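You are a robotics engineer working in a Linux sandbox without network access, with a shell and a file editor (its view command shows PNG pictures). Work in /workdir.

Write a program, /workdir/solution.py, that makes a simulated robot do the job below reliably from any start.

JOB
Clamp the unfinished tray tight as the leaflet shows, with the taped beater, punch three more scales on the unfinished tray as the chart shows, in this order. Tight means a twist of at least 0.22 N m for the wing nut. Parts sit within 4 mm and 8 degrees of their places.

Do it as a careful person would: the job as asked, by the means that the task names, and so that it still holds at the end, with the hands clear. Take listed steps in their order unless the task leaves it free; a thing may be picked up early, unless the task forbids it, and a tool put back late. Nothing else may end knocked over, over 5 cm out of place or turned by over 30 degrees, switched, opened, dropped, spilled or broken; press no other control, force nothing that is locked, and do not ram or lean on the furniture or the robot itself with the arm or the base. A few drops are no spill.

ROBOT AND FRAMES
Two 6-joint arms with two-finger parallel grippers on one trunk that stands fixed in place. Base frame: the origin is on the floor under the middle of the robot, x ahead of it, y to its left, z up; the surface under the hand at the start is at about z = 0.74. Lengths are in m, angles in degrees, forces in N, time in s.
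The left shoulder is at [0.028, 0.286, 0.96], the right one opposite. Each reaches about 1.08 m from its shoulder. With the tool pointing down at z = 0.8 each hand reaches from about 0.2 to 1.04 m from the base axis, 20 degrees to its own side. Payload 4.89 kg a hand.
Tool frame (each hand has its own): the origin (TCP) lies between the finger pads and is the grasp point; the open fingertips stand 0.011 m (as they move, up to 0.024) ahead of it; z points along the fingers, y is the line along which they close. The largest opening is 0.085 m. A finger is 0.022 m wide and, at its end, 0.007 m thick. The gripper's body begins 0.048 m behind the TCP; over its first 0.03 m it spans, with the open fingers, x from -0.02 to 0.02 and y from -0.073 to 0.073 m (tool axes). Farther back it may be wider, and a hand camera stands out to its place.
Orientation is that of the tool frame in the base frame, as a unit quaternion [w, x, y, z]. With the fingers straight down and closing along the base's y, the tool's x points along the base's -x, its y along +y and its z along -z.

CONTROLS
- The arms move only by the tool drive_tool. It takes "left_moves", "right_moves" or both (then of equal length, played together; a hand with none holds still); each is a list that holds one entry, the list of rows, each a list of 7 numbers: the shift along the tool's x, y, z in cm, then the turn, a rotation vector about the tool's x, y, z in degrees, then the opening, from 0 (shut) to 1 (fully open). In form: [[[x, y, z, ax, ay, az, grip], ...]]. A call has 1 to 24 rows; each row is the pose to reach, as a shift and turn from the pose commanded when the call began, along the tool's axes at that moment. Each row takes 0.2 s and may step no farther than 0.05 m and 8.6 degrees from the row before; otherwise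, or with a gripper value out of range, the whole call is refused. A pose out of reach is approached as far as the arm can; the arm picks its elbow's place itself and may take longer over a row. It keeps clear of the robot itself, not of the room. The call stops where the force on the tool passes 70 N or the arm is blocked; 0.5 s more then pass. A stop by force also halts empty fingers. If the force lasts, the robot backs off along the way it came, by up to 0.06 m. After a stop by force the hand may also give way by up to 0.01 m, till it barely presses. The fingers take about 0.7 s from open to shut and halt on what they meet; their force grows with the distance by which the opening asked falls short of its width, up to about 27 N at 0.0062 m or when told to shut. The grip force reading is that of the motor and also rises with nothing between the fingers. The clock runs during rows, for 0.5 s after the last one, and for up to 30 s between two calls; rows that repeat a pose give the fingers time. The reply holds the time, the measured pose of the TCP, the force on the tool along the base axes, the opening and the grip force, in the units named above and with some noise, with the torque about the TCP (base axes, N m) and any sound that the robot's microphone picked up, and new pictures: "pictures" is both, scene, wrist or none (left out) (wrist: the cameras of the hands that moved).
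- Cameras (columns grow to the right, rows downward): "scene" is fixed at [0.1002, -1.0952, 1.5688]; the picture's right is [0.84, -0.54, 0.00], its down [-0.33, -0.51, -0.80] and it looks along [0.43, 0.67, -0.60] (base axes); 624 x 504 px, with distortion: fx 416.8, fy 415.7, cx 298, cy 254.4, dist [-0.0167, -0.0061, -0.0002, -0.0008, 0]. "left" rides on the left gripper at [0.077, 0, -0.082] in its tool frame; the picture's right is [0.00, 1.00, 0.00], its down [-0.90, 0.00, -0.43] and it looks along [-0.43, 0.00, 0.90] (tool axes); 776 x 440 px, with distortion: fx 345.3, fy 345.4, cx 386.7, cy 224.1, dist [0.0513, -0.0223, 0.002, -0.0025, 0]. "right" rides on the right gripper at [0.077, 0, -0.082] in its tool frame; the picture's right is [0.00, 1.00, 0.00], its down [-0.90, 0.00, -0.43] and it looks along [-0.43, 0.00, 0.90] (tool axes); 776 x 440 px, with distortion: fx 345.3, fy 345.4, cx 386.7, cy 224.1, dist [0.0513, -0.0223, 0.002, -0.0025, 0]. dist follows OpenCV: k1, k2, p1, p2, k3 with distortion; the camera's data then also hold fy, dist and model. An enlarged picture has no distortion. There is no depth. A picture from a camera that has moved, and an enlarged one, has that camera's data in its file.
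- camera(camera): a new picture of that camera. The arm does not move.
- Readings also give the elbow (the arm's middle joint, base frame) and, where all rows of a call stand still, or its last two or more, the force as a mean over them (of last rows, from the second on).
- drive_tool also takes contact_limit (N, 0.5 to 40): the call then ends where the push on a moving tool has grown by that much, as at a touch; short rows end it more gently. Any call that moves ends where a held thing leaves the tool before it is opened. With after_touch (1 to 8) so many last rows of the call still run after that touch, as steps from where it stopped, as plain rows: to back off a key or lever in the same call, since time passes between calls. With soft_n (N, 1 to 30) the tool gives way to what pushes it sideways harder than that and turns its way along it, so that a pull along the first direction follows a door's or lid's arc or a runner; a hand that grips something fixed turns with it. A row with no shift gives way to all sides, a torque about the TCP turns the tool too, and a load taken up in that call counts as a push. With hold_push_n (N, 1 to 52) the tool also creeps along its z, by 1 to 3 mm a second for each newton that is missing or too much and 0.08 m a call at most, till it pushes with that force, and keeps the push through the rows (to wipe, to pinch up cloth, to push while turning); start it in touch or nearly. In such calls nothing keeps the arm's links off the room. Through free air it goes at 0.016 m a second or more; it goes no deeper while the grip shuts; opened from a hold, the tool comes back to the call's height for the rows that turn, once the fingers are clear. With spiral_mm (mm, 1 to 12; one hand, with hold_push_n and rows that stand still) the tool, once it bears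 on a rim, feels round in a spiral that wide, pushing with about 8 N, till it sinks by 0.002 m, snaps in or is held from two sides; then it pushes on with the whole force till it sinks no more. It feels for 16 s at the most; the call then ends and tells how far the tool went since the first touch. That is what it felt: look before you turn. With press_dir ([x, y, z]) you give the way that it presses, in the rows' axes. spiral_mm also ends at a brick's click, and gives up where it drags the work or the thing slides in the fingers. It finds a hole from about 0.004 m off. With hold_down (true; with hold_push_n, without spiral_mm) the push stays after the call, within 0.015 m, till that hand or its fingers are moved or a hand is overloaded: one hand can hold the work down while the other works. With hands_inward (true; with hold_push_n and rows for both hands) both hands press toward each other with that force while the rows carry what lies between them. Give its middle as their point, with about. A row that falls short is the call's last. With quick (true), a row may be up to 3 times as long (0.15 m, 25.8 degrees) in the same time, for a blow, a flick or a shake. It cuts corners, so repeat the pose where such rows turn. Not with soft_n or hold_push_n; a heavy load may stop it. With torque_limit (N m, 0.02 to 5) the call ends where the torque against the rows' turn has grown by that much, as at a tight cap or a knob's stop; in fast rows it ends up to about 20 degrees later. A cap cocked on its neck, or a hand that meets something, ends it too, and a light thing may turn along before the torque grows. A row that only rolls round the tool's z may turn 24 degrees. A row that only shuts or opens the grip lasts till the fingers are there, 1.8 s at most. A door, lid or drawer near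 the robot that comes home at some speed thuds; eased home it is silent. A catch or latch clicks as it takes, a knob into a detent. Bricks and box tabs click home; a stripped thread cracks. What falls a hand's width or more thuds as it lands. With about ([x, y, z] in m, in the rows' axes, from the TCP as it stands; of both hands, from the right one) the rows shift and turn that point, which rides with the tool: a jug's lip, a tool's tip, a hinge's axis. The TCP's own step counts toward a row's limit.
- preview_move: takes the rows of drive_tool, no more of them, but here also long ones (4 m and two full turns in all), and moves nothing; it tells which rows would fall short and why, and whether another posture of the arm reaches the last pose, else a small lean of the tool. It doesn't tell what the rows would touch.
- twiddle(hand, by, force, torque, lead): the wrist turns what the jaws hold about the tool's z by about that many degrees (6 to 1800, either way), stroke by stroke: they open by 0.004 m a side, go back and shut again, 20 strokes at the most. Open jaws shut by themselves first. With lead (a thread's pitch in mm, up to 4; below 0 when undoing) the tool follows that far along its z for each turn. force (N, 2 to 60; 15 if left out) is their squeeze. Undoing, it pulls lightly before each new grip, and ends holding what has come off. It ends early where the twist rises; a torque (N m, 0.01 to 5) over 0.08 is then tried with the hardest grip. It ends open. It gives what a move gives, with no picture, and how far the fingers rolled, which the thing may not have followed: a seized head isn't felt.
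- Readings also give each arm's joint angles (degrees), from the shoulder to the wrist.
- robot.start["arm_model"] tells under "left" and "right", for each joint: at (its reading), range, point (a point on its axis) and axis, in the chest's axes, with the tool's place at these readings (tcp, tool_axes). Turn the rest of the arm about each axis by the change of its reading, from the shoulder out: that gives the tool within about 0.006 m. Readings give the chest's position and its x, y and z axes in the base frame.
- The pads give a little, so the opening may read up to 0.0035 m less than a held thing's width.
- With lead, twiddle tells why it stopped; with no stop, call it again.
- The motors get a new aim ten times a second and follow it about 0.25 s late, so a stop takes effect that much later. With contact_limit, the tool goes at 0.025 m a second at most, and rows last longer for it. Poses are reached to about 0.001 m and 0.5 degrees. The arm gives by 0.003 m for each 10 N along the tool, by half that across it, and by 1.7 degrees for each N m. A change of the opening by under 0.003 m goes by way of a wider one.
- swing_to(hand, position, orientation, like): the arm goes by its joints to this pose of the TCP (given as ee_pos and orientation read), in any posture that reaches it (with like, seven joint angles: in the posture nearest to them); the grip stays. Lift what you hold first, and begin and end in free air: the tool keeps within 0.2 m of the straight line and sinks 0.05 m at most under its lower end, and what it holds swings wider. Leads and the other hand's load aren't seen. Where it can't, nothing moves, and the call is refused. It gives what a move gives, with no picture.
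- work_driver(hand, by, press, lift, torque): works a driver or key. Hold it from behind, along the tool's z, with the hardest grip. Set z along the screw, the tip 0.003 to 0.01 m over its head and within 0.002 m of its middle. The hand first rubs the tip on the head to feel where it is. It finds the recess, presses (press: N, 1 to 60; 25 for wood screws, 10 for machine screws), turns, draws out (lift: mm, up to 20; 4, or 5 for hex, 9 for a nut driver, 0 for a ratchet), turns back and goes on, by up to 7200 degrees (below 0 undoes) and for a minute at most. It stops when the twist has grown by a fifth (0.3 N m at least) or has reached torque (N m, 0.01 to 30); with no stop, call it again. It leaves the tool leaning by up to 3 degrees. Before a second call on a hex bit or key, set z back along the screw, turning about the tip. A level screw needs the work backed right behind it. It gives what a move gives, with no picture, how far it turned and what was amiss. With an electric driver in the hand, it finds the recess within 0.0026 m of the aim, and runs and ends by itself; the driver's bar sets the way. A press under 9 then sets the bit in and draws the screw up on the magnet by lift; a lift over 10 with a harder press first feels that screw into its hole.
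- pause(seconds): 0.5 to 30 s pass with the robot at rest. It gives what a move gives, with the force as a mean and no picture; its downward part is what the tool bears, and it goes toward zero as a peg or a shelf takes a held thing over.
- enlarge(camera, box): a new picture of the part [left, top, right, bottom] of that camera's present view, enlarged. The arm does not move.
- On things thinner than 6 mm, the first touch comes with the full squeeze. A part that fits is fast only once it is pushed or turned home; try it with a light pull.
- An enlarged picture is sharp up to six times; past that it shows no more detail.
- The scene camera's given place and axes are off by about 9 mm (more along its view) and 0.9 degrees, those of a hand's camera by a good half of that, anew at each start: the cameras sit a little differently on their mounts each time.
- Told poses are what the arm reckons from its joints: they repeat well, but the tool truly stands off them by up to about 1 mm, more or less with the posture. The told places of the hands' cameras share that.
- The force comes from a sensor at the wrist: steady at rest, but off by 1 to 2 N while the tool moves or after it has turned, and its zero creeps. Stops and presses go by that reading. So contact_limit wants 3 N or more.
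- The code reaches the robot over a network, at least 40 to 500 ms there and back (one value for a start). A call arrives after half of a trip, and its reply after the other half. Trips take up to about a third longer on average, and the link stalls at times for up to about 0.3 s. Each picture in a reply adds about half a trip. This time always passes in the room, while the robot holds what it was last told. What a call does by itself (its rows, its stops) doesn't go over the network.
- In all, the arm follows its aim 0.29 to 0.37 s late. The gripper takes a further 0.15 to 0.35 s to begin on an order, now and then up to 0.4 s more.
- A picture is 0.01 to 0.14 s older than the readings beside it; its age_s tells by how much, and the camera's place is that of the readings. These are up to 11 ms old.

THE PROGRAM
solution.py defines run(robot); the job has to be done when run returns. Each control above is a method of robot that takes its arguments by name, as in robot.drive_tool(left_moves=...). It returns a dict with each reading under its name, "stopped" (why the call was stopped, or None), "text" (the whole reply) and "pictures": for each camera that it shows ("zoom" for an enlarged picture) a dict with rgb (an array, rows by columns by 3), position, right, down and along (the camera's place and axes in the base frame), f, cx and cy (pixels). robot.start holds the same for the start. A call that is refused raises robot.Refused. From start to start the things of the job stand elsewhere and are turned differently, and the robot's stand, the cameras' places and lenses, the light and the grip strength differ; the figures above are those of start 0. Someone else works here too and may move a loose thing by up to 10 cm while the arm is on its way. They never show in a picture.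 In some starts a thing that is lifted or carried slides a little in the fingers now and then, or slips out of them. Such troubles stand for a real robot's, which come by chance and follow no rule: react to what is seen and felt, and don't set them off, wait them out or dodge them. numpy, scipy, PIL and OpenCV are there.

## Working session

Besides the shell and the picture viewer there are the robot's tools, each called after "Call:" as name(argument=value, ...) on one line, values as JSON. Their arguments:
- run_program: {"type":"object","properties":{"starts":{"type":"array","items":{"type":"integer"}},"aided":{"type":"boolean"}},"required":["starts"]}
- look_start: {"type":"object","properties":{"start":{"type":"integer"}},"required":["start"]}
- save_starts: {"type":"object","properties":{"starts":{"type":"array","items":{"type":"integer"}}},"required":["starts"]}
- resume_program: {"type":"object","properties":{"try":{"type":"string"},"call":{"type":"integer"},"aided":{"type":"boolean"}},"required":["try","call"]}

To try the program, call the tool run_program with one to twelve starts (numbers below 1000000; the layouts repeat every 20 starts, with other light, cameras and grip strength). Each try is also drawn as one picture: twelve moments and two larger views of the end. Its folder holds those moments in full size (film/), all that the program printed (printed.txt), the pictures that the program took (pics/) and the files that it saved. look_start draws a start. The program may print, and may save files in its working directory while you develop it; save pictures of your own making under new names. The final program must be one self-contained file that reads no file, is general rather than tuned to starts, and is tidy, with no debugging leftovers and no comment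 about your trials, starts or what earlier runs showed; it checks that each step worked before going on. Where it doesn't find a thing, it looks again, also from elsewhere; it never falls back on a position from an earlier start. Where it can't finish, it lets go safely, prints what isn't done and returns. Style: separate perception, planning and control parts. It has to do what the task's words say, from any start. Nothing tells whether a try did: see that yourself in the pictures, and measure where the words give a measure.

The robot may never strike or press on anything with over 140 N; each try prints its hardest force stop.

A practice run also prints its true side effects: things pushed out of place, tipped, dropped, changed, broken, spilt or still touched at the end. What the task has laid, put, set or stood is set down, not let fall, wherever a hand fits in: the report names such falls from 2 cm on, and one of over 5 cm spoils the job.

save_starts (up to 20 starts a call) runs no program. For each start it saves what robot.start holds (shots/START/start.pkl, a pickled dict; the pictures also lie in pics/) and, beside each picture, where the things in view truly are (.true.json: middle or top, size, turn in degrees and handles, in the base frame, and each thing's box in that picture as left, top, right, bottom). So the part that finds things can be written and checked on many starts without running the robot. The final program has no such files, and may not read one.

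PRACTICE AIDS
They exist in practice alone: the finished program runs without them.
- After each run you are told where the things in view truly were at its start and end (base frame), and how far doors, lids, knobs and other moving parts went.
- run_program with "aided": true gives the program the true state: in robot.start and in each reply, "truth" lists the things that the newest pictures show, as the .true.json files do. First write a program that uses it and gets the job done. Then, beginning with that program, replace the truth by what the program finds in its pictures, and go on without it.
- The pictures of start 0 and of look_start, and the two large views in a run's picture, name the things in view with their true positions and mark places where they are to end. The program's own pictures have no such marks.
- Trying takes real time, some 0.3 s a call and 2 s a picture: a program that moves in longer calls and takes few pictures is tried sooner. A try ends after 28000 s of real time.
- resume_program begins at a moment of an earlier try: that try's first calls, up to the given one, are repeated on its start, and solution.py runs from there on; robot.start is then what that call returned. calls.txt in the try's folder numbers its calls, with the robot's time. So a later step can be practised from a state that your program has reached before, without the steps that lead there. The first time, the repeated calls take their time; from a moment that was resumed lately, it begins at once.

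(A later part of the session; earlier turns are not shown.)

Call:
run_program(starts=[20,21,22,23,26,28,29,30,31,33,35,38], aided=true)

```text
start 20: the program ran to its end; ended at 19 s after 13 calls; force stops 0; side effects: none; picture: runs/039_start20/film.png
truly, at the start (base frame, m): ring pad middle [0.689, -0.206, 0.747], turned -168.0 degrees; unfinished tray middle [0.706, -0.603, 0.761], turned 170.0 degrees; clamp strap middle [0.312, -0.109, 0.746], turned 55.0 degrees; clamp strap middle [0.43, -0.456, 0.746], turned -36.0 degrees; wing nut middle [0.288, -0.004, 0.753], turned -156.0 degrees; wing nut middle [0.29, -0.404, 0.753], turned -140.0 degrees; taped beater middle [0.53, 0.135, 0.755], turned -3.0 degrees; orange punch middle [0.639, 0.03, 0.796], turned 0.0 degrees
truly, at the end (base frame, m): ring pad middle [0.689, -0.206, 0.747], turned -168.0 degrees; unfinished tray middle [0.687, -0.615, 0.761], turned -175.0 degrees; clamp strap middle [0.43, -0.456, 0.746], turned -36.0 degrees; wing nut middle [0.29, -0.404, 0.753], turned -140.0 degrees; taped beater middle [0.53, 0.135, 0.755], turned -3.0 degrees; orange punch middle [0.639, 0.03, 0.796], turned 0.0 degrees
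  18.5 EXC path>.Trouble: the right hand fell short of its goal

During handling of the above exception, another exception occurred:

Traceback (most recent call last):
  File "solution.py", line 1717, in run
    try: (globals().get('experiment') or _run)(Spy(robot))
         ~~~~~~~~~~~~~~~~~~~~~~~~~~~~~~~~~~~~~^^^^^^^^^^^^
  File "solution.py", line 1741, in experiment
    s+=' !'+str(h.readings['stopped'])[30:60]; h.grip(.03); h.move(raised(h.pose,.1))
                                                            ~~~~~~^^^^^^^^^^^^^^^^^^^
  File "solution.py", line 1280, in move
    raise Trouble(f"the {self.side} hand fell short of its goal")
<run_path>.Trouble: the right hand fell short of its goal

  18.5 end calls 13 cpu 0

start 21: the program ran to its end; ended at 146 s after 97 calls; force stops 0; side effects: none; picture: runs/039_start21/film.png
truly, at the start (base frame, m): ring pad middle [0.687, -0.352, 0.747], turned 176.0 degrees; unfinished tray middle [0.623, -0.68, 0.761], turned -95.0 degrees; clamp strap middle [0.303, -0.113, 0.746], turned -155.0 degrees; clamp strap middle [0.292, -0.262, 0.746], turned -82.0 degrees; wing nut middle [0.34, 0.051, 0.753], turned 64.0 degrees; wing nut middle [0.279, -0.402, 0.753], turned -172.0 degrees; taped beater middle [0.594, 0.044, 0.755], turned -16.0 degrees; orange punch middle [0.639, -0.07, 0.796], turned 0.0 degrees
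truly, at the end (base frame, m): ring pad middle [0.687, -0.352, 0.747], turned 176.0 degrees; unfinished tray middle [0.629, -0.674, 0.761], turned -93.0 degrees; clamp strap middle [0.292, -0.262, 0.746], turned -82.0 degrees; wing nut middle [0.279, -0.402, 0.753], turned -172.0 degrees; taped beater middle [0.594, 0.044, 0.755], turned -16.0 degrees; orange punch middle [0.639, -0.07, 0.796], turned 0.0 degrees
d0  F32 w2.9 t0 | [ 1 -2  1] t1 w2.9 | [ 0 -2  1] t1 w2.9 | [ 1 -2  1] t1 w2.9
d7  F32 w3.1 t1 | [-1  0  0] t2 w3.1 | [ 0  0 -1] t1 w3.1 | [0 1 0] t1 w3.1
d14  F35 w6.0 t1 | [0 0 0] t1 w6.5 | [-1 -1  0] t1 w6.5 | [0 0 1] t1 w6.0
d0  F31 w2.9 t0 | [ 0 -1  1] t1 w2.9 | [ 1 -2  2] t1 w2.9 | [ 1 -2  2] t1 w2.9
d7  F32 w3.6 t1 | [0 0 0] t2 w3.6 | [-1  0 -1] t1 w3.6 | [0 0 0] t1 w3.1
d14  F36 w6.0 t1 | [0 0 0] t0 w6.0 | [0 0 1] t1 w6.5 | [0 0 1] t1 w6.0
 146.4 end calls 97 cpu 1

start 22: the program ran to its end; ended at 140 s after 97 calls; force stops 0; side effects: none; picture: runs/039_start22/film.png
truly, at the start (base frame, m): ring pad middle [0.737, -0.149, 0.747], turned -91.0 degrees; unfinished tray middle [0.557, -0.542, 0.761], turned 91.0 degrees; clamp strap middle [0.375, -0.044, 0.746], turned -86.0 degrees; clamp strap middle [0.332, -0.238, 0.746], turned 92.0 degrees; wing nut middle [0.321, 0.199, 0.753], turned -148.0 degrees; wing nut middle [0.505, -0.337, 0.753], turned -8.0 degrees; taped beater middle [0.54, 0.183, 0.755], turned 167.0 degrees; orange punch middle [0.689, 0.08, 0.796], turned 0.0 degrees
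truly, at the end (base frame, m): ring pad middle [0.737, -0.149, 0.747], turned -91.0 degrees; unfinished tray middle [0.574, -0.533, 0.761], turned 88.0 degrees; clamp strap middle [0.332, -0.238, 0.746], turned 92.0 degrees; wing nut middle [0.321, 0.199, 0.753], turned -148.0 degrees; wing nut middle [0.505, -0.337, 0.753], turned -8.0 degrees; taped beater middle [0.54, 0.183, 0.755], turned 167.0 degrees; orange punch middle [0.689, 0.08, 0.796], turned 0.0 degrees
d0  F37 w2.8 t1 | [-1 -2  1] t2 w2.8 | [-1 -1  1] t1 w2.8 | [-1 -1  1] t2 w2.8
d7  F38 w3.5 t1 | [ 0 -1  0] t2 w3.5 | [0 0 0] t1 w3.5 | [0 0 0] t2 w3.5
d14  F41 w5.9 t1 | [ 0  1 -1] t1 w5.9 | [-1  4  0] t1 w5.3 | [-1  4  1] t2 w5.3
d0  F37 w2.8 t1 | [ 0 -1  1] t1 w2.8 | [ 1 -1  1] t0 w2.8 | [0 0 1] t1 w2.8
d7  F38 w3.2 t1 | [1 0 0] t2 w3.2 | [1 0 0] t1 w3.2 | [0 1 0] t1 w3.2
d14  F42 w5.9 t1 | [-1  0  1] t0 w5.9 | [0 0 0] t1 w5.9 | [-1  0  0] t1 w5.9
 139.6 end calls 97 cpu 1

start 23: the program ran to its end; ended at 129 s after 97 calls; force stops 0; side effects: none; picture: runs/039_start23/film.png
truly, at the start (base frame, m): ring pad middle [0.781, -0.31, 0.747], turned 35.0 degrees; unfinished tray middle [0.746, -0.667, 0.761], turned 164.0 degrees; clamp strap middle [0.496, -0.48, 0.746], turned 20.0 degrees; clamp strap middle [0.399, -0.279, 0.746], turned 11.0 degrees; wing nut middle [0.397, -0.091, 0.753], turned 86.0 degrees; wing nut middle [0.411, -0.418, 0.753], turned 104.0 degrees; taped beater middle [0.663, 0.094, 0.755], turned -4.0 degrees; orange punch middle [0.739, -0.02, 0.796], turned 0.0 degrees
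truly, at the end (base frame, m): ring pad middle [0.781, -0.31, 0.747], turned 35.0 degrees; unfinished tray middle [0.774, -0.646, 0.761], turned 159.0 degrees; clamp strap middle [0.496, -0.48, 0.746], turned 20.0 degrees; clamp strap middle [0.399, -0.279, 0.746], turned 11.0 degrees; wing nut middle [0.397, -0.091, 0.753], turned 86.0 degrees; wing nut middle [0.411, -0.418, 0.753], turned 104.0 degrees; taped beater middle [0.663, 0.094, 0.755], turned -4.0 degrees; orange punch middle [0.739, -0.02, 0.796], turned 0.0 degrees
d0  F31 w3.2 t1 | [-2 -3  1] t3 w3.2 | [ 0 -3  1] t2 w3.2 | [-1 -3  2] t3 w2.8
d7  F31 w3.6 t2 | [-1 -1  0] t2 w3.6 | [-1 -1  0] t2 w3.6 | [0 1 2] t3 w2.8
d14  F35 w6.0 t1 | [0 0 0] t1 w6.4 | [1 0 0] t1 w6.4 | [0 1 0] t2 w6.0
d0  F30 w2.8 t1 | [-1 -1  1] t2 w2.8 | [ 0 -2  1] t0 w2.8 | [-1  0  1] t1 w2.8
d7  F32 w3.6 t0 | [  1 -18  33] t7 w5.6 | [  1 -20  33] t7 w5.6 | [  1 -21  34] t8 w6.0
d14  F34 w5.6 t0 | [ 0 -1 -1] t0 w5.6 | [1 0 0] t0 w5.6 | [0 0 0] t1 w5.6
 128.7 end calls 97 cpu 1

start 26: the program ran to its end; ended at 161 s after 97 calls; force stops 0; side effects: none; picture: runs/039_start26/film.png
truly, at the start (base frame, m): ring pad middle [0.611, -0.135, 0.747], turned -169.0 degrees; unfinished tray middle [0.606, -0.553, 0.761], turned -1.0 degrees; clamp strap middle [0.266, 0.054, 0.746], turned 89.0 degrees; clamp strap middle [0.256, -0.152, 0.746], turned -132.0 degrees; wing nut middle [0.241, 0.139, 0.753], turned -39.0 degrees; wing nut middle [0.36, -0.362, 0.753], turned -7.0 degrees; taped beater middle [0.392, 0.229, 0.755], turned -1.0 degrees; orange punch middle [0.589, 0.08, 0.796], turned 0.0 degrees; clamping leaflet middle [0.841, -0.055, 0.873], turned -92.0 degrees
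truly, at the end (base frame, m): ring pad middle [0.611, -0.135, 0.747], turned -169.0 degrees; unfinished tray middle [0.618, -0.55, 0.761], turned -3.0 degrees; wing nut middle [0.241, 0.139, 0.753], turned -39.0 degrees; wing nut middle [0.36, -0.362, 0.753], turned -7.0 degrees; taped beater middle [0.392, 0.229, 0.755], turned -1.0 degrees; orange punch middle [0.589, 0.08, 0.796], turned 0.0 degrees
d0  F31 w2.9 t0 | [-1 -2  1] t2 w2.9 | [ 0 -2  1] t1 w2.9 | [-1 -2  1] t2 w2.9
d7  F32 w2.9 t2 | [ 0  0 -1] t2 w2.9 | [0 0 0] t2 w2.9 | [0 0 0] t2 w2.9
d14  F35 w5.5 t0 | [ 0  1 -1] t1 w5.5 | [ 1  0 -1] t0 w5.5 | [-1  0  0] t1 w5.5
d0  F31 w2.9 t0 | [ 0 -1  0] t1 w2.9 | [ 0 -3  0] t1 w2.9 | [ 0 -2  1] t1 w2.9
d7  F32 w2.9 t2 | [-1  0  0] t3 w2.9 | [1 0 0] t2 w2.9 | [0 0 0] t2 w2.9
d14  F35 w5.9 t1 | [0 0 0] t0 w5.9 | [0 0 1] t0 w5.9 | [0 0 0] t1 w5.9
 161.0 end calls 97 cpu 1

start 28: the program ran to its end; ended at 154 s after 93 calls; force stops 0; side effects: none; picture: runs/039_start28/film.png
truly, at the start (base frame, m): ring pad middle [0.694, -0.155, 0.747], turned -172.0 degrees; unfinished tray middle [0.729, -0.612, 0.761], turned -92.0 degrees; clamp strap middle [0.304, -0.046, 0.746], turned -41.0 degrees; clamp strap middle [0.349, -0.402, 0.746], turned -36.0 degrees; wing nut middle [0.294, 0.052, 0.753], turned 45.0 degrees; wing nut middle [0.454, -0.404, 0.753], turned 147.0 degrees; taped beater middle [0.524, 0.15, 0.755], turned -8.0 degrees; orange punch middle [0.639, 0.03, 0.796], turned 0.0 degrees; clamping leaflet middle [0.914, -0.184, 0.873], turned -90.0 degrees
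truly, at the end (base frame, m): ring pad middle [0.694, -0.155, 0.747], turned -172.0 degrees; unfinished tray middle [0.755, -0.598, 0.761], turned -92.0 degrees; clamp strap middle [0.349, -0.402, 0.746], turned -36.0 degrees; wing nut middle [0.294, 0.052, 0.753], turned 45.0 degrees; taped beater middle [0.524, 0.15, 0.755], turned -8.0 degrees; orange punch middle [0.639, 0.03, 0.796], turned 0.0 degrees
d0  F22 w2.8 t0 | [-1 -2  1] t1 w2.8 | [-1 -2  1] t1 w2.8 | [-1 -2  1] t1 w2.8
d7  F23 w3.6 t0 | [ 0 -1 -1] t1 w3.6 | [-1 -1  0] t1 w3.6 | [0 0 0] t1 w3.6
d14  F25 w6.0 t1 | [-1  0  1] t0 w6.0 | [-1  0  0] t1 w6.0 | [-1  0  0] t1 w6.0
d0  F22 w2.8 t0 | [-1 -1  0] t1 w2.8 ! the held thing left the tool;
d7  F23 w3.6 t2 | [0 0 0] t2 w3.6 | [-1  0  0] t2 w3.6 | [0 0 0] t2 w3.6
d14  F26 w6.0 t1 | [-1  0  0] t1 w6.0 | [-1 -1  0] t1 w6.0 | [-2  4  0] t2 w5.2
 154.2 end calls 93 cpu 1

start 29: the program ran to its end; ended at 133 s after 97 calls; force stops 0; side effects: none; picture: runs/039_start29/film.png
truly, at the start (base frame, m): ring pad middle [0.772, -0.169, 0.747], turned 14.0 degrees; unfinished tray middle [0.792, -0.557, 0.761], turned -144.0 degrees; clamp strap middle [0.518, -0.408, 0.746], turned 141.0 degrees; clamp strap middle [0.425, -0.388, 0.746], turned 179.0 degrees; wing nut middle [0.379, -0.334, 0.753], turned 161.0 degrees; taped beater middle [0.644, 0.138, 0.755], turned 168.0 degrees; orange punch middle [0.739, 0.03, 0.796], turned 0.0 degrees
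truly, at the end (base frame, m): ring pad middle [0.772, -0.169, 0.747], turned 14.0 degrees; unfinished tray middle [0.803, -0.553, 0.761], turned -146.0 degrees; clamp strap middle [0.518, -0.408, 0.746], turned 141.0 degrees; clamp strap middle [0.425, -0.388, 0.746], turned 179.0 degrees; wing nut middle [0.379, -0.334, 0.753], turned 161.0 degrees; taped beater middle [0.644, 0.138, 0.755], turned 168.0 degrees; orange punch middle [0.739, 0.03, 0.796], turned 0.0 degrees
d0  F22 w2.9 t1 | [-1 -2  2] t2 w2.9 | [-1 -2  2] t1 w2.9 | [ 0 -1  2] t2 w2.9
d7  F23 w4.0 t1 | [0 1 0] t1 w4.0 | [1 1 0] t1 w4.0 | [0 1 0] t1 w4.0
d14  F25 w6.0 t1 | [-1  0  0] t1 w6.0 | [-1 -1  0] t1 w6.0 | [-1  0  1] t1 w6.0
d0  F22 w2.9 t0 | [0 0 0] t1 w2.9 | [ 1 -1  0] t1 w2.9 | [1 0 1] t2 w2.9
d7  F23 w3.6 t1 | [0 1 0] t2 w3.6 | [0 0 1] t1 w3.6 | [1 1 0] t1 w3.6
d14  F26 w6.0 t1 | [ 1 -1  0] t1 w6.0 | [0 0 0] t1 w6.5 | [ 0 -1  0] t1 w6.0
 133.3 end calls 97 cpu 1

start 30: the program ran to its end; ended at 188 s after 97 calls; force stops 0; side effects: none; picture: runs/039_start30/film.png
truly, at the start (base frame, m): ring pad middle [0.688, -0.345, 0.747], turned -95.0 degrees; unfinished tray middle [0.75, -0.693, 0.761], turned -165.0 degrees; clamp strap middle [0.285, -0.216, 0.746], turned 39.0 degrees; clamp strap middle [0.284, -0.293, 0.746], turned -18.0 degrees; wing nut middle [0.309, -0.132, 0.753], turned 91.0 degrees; wing nut middle [0.372, -0.528, 0.753], turned 5.0 degrees; taped beater middle [0.477, 0.047, 0.755], turned -5.0 degrees; orange punch middle [0.639, -0.07, 0.796], turned 0.0 degrees
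truly, at the end (base frame, m): ring pad middle [0.688, -0.345, 0.747], turned -95.0 degrees; unfinished tray middle [0.757, -0.689, 0.761], turned -165.0 degrees; wing nut middle [0.309, -0.132, 0.753], turned 91.0 degrees; taped beater middle [0.477, 0.047, 0.755], turned -5.0 degrees; orange punch middle [0.639, -0.07, 0.796], turned 0.0 degrees
d0  F37 w2.8 t0 | [0 0 1] t1 w2.8 | [-1  0  1] t0 w2.8 | [0 0 0] t0 w2.8
d7  F37 w2.8 t1 | [1 1 1] t2 w2.8 | [1 0 1] t2 w2.8 | [0 0 1] t1 w2.8
d14  F41 w6.0 t1 | [-1  0  0] t0 w6.0 | [-1  0  0] t1 w6.0 | [-1 -1  0] t1 w6.0
d0  F38 w2.8 t0 | [-1 -2  1] t1 w2.8 | [ 0 -2  1] t1 w2.8 | [-1 -2  1] t1 w2.8
d7  F37 w2.8 t2 | [ 0 -1 -1] t3 w2.8 | [0 0 0] t2 w2.8 | [ 0 -1 -1] t2 w2.8
d14  F42 w5.6 t1 | [ 0  0 -1] t1 w5.6 | [0 0 1] t0 w5.6 | [1 0 1] t1 w5.6
 187.4 end calls 97 cpu 1

start 31: the program ran to its end; ended at 162 s after 97 calls; force stops 0; side effects: none; picture: runs/039_start31/film.png
truly, at the start (base frame, m): ring pad middle [0.668, -0.36, 0.747], turned 142.0 degrees; unfinished tray middle [0.578, -0.804, 0.761], turned -59.0 degrees; clamp strap middle [0.327, -0.508, 0.746], turned 165.0 degrees; clamp strap middle [0.303, -0.264, 0.746], turned 93.0 degrees; wing nut middle [0.29, 0.014, 0.753], turned 82.0 degrees; wing nut middle [0.434, -0.53, 0.753], turned 174.0 degrees; taped beater middle [0.515, 0.047, 0.755], turned 5.0 degrees; orange punch middle [0.639, -0.07, 0.796], turned 0.0 degrees
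truly, at the end (base frame, m): ring pad middle [0.668, -0.36, 0.747], turned 142.0 degrees; unfinished tray middle [0.587, -0.786, 0.761], turned -57.0 degrees; clamp strap middle [0.327, -0.508, 0.746], turned 165.0 degrees; clamp strap middle [0.303, -0.264, 0.746], turned 93.0 degrees; wing nut middle [0.29, 0.014, 0.753], turned 82.0 degrees; wing nut middle [0.434, -0.53, 0.753], turned 174.0 degrees; taped beater middle [0.515, 0.047, 0.755], turned 5.0 degrees; orange punch middle [0.639, -0.07, 0.796], turned 0.0 degrees
d0  F17 w2.7 t1 | [ 0 -7  5] t4 w4.5 | [ 0 -7  4] t4 w4.5 | [ 0 -8  5] t3 w4.5
d7  F18 w3.6 t1 | [ 1 -7 13] t2 w5.1 | [ 1 -8 13] t3 w5.1 | [ 1 -9 14] t4 w5.7
d14  F21 w6.0 t1 | [ 0 -1  0] t1 w6.3 | [-3  1  1] t1 w6.0 | [-3  4  1] t1 w5.7
d0  F16 w2.7 t0 | [ 1 -6  4] t4 w4.5 | [ 1 -6  3] t3 w4.5 | [ 2 -6  5] t4 w4.5
d7  F18 w3.9 t0 | [-1  0  0] t1 w3.6 | [ 1  1 -1] t1 w3.6 | [0 1 0] t0 w3.6
d14  F21 w6.0 t1 | [0 0 0] t1 w6.0 | [ 1 -1  0] t1 w6.0 | [-1  0  0] t1 w6.0
 161.8 end calls 97 cpu 1

start 33: the program ran to its end; ended at 62 s after 45 calls; force stops 0; side effects: none; picture: runs/039_start33/film.png
truly, at the start (base frame, m): ring pad middle [0.698, -0.252, 0.747], turned 85.0 degrees; unfinished tray middle [0.758, -0.577, 0.761], turned -81.0 degrees; clamp strap middle [0.283, -0.02, 0.746], turned 38.0 degrees; clamp strap middle [0.307, -0.371, 0.746], turned 32.0 degrees; wing nut middle [0.295, 0.118, 0.753], turned 107.0 degrees; wing nut middle [0.43, -0.437, 0.753], turned 95.0 degrees; taped beater middle [0.43, 0.19, 0.755], turned 178.0 degrees; orange punch middle [0.639, 0.03, 0.796], turned 0.0 degrees; clamping leaflet middle [0.927, -0.018, 0.873], turned -89.0 degrees
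truly, at the end (base frame, m): ring pad middle [0.698, -0.252, 0.747], turned 85.0 degrees; unfinished tray middle [0.762, -0.563, 0.803], turned -75.0 degrees; clamp strap middle [0.283, -0.02, 0.746], turned 38.0 degrees; clamp strap middle [0.307, -0.371, 0.746], turned 32.0 degrees; wing nut middle [0.295, 0.118, 0.753], turned 107.0 degrees; wing nut middle [0.43, -0.437, 0.753], turned 95.0 degrees; taped beater middle [0.43, 0.19, 0.755], turned 178.0 degrees; orange punch middle [0.639, 0.03, 0.796], turned 0.0 degrees; clamping leaflet middle [0.927, -0.018, 0.873], turned -89.0 degrees
d0  F28 w3.5 t1 | [ 1 -3  1] t2 w3.5 | [ 2 -2  1] t2 w3.5 | [ 3 -3  1] t2 w3.5
d7  F28 w3.9 t2 | [0 0 1] t2 w3.9 | [-2  3  5] t3 w2.7 | [-2  3  5] t2 w2.7
  61.7 EXC path>.Trouble: the right hand fell short of its goal

During handling of the above exception, another exception occurred:

Traceback (most recent call last):
  File "solution.py", line 1717, in run
    try: (globals().get('experiment') or _run)(Spy(robot))
         ~~~~~~~~~~~~~~~~~~~~~~~~~~~~~~~~~~~~~^^^^^^^^^^^^
  File "solution.py", line 1741, in experiment
    s+=' !'+str(h.readings['stopped'])[30:60]; h.grip(.03); h.move(raised(h.pose,.1))
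                                                            ~~~~~~^^^^^^^^^^^^^^^^^^^
  File "solution.py", line 1280, in move
    raise Trouble(f"the {self.side} hand fell short of its goal")
<run_path>.Trouble: the right hand fell short of its goal

  61.7 end calls 45 cpu 0

start 35: the program ran to its end; ended at 176 s after 97 calls; force stops 0; side effects: none; picture: runs/039_start35/film.png
truly, at the start (base frame, m): ring pad middle [0.724, -0.178, 0.747], turned -34.0 degrees; unfinished tray middle [0.606, -0.655, 0.761], turned 80.0 degrees; clamp strap middle [0.353, 0.012, 0.746], turned 111.0 degrees; clamp strap middle [0.366, -0.42, 0.746], turned -88.0 degrees; wing nut middle [0.34, -0.217, 0.753], turned 131.0 degrees; wing nut middle [0.346, -0.301, 0.753], turned 109.0 degrees; taped beater middle [0.535, 0.146, 0.755], turned 4.0 degrees; orange punch middle [0.689, 0.03, 0.796], turned 0.0 degrees
truly, at the end (base frame, m): ring pad middle [0.724, -0.178, 0.747], turned -34.0 degrees; unfinished tray middle [0.605, -0.64, 0.761], turned 85.0 degrees; clamp strap middle [0.353, 0.012, 0.746], turned 111.0 degrees; clamp strap middle [0.366, -0.42, 0.746], turned -88.0 degrees; wing nut middle [0.34, -0.217, 0.753], turned 131.0 degrees; wing nut middle [0.346, -0.301, 0.753], turned 109.0 degrees; taped beater middle [0.535, 0.146, 0.755], turned 4.0 degrees; orange punch middle [0.689, 0.03, 0.796], turned 0.0 degrees
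d0  F35 w3.6 t1 | [ 1 -1  0] t1 w3.6 | [ 1 -1  1] t1 w3.6 | [ 0 -1  1] t1 w3.6
d7  F35 w4.0 t2 | [ 0 -1  0] t2 w4.0 | [0 0 0] t2 w4.0 | [1 0 0] t1 w4.0
d14  F39 w6.8 t1 | [0 0 0] t1 w6.8 | [0 0 0] t1 w6.8 | [0 0 1] t1 w6.8
d0  F35 w3.2 t1 | [ 1 -3  1] t3 w2.8 | [ 0 -2  2] t2 w2.8 | [ 1 -2  1] t2 w2.8
d7  F35 w3.2 t2 | [-1 -1  0] t3 w3.2 | [0 0 1] t2 w3.2 | [0 0 0] t2 w3.2
d14  F38 w6.0 t1 | [ 0 -1  0] t1 w6.0 | [1 0 0] t1 w6.0 | [ 0  0 -1] t1 w6.0
 175.3 end calls 97 cpu 1

start 38: the program ran to its end; ended at 177 s after 97 calls; force stops 0; side effects: none; picture: runs/039_start38/film.png
truly, at the start (base frame, m): ring pad middle [0.721, -0.067, 0.747], turned -32.0 degrees; unfinished tray middle [0.635, -0.498, 0.761], turned 79.0 degrees; clamp strap middle [0.334, 0.08, 0.746], turned -134.0 degrees; clamp strap middle [0.377, -0.367, 0.746], turned 129.0 degrees; wing nut middle [0.343, -0.141, 0.753], turned -134.0 degrees; wing nut middle [0.331, -0.197, 0.753], turned 5.0 degrees; taped beater middle [0.584, 0.199, 0.755], turned -2.0 degrees; orange punch middle [0.689, 0.08, 0.796], turned 0.0 degrees
truly, at the end (base frame, m): ring pad middle [0.721, -0.067, 0.747], turned -32.0 degrees; unfinished tray middle [0.634, -0.487, 0.761], turned 81.0 degrees; clamp strap middle [0.334, 0.08, 0.746], turned -134.0 degrees; clamp strap middle [0.377, -0.367, 0.746], turned 129.0 degrees; wing nut middle [0.343, -0.141, 0.753], turned -134.0 degrees; wing nut middle [0.331, -0.197, 0.753], turned 5.0 degrees; taped beater middle [0.584, 0.199, 0.755], turned -2.0 degrees; orange punch middle [0.689, 0.08, 0.796], turned 0.0 degrees
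d0  F18 w2.9 t0 | [ 1 -4  4] t3 w4.0 | [ 0 -5  4] t3 w4.0 | [ 0 -6  4] t3 w4.0
d7  F18 w3.6 t1 | [-1  1  0] t1 w3.6 | [ 0  1 -1] t2 w3.6 | [0 1 0] t1 w3.2
d14  F22 w6.5 t1 | [-1  0  0] t1 w6.5 | [0 0 0] t1 w6.5 | [-1  0  1] t1 w6.5
d0  F17 w2.9 t0 | [ 0 -1  1] t2 w3.2 | [ 0 -3  2] t1 w3.2 | [-1 -2  1] t2 w3.2
d7  F18 w3.6 t1 | [ 0  0 -1] t2 w3.6 | [ 0  1 -1] t1 w3.6 | [-1  1 -1] t1 w3.2
d14  F22 w6.5 t1 | [0 0 1] t0 w6.5 | [ 1 -1  1] t1 w6.5 | [0 0 1] t1 w6.0
 176.8 end calls 97 cpu 1
```

```bash
cd /workdir; ls; wc -l src/*.py; cat build.sh
```

```text
build.sh
dev
pics
runs
shots
solution.py
src
start0
view
  107 src/a0_geometry.py
   69 src/a1_sizes.py
  196 src/b0_view.py
  128 src/b1_fit.py
   62 src/b2_shapes.py
  127 src/b3_find.py
  130 src/b4_bench.py
   88 src/b5_read.py
   86 src/c0_kin.py
  213 src/c2_plan.py
  104 src/d0_hand.py
  202 src/d1_skills.py
  125 src/d2_clamp.py
   21 src/d9_job.py
 1658 total
#!/bin/bash
# build.sh [final | extra.py ...]
cd /workdir
if [ "$1" = final ]; then cat src/*.py > solution.py; else cat src/*.py dev/log.py "$@" > solution.py; fi
python -c "import ast;ast.parse(open('/workdir/solution.py').read())"; python -m pyflakes solution.py 2>/dev/null | grep -v redefinition; wc -l solution.py
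```

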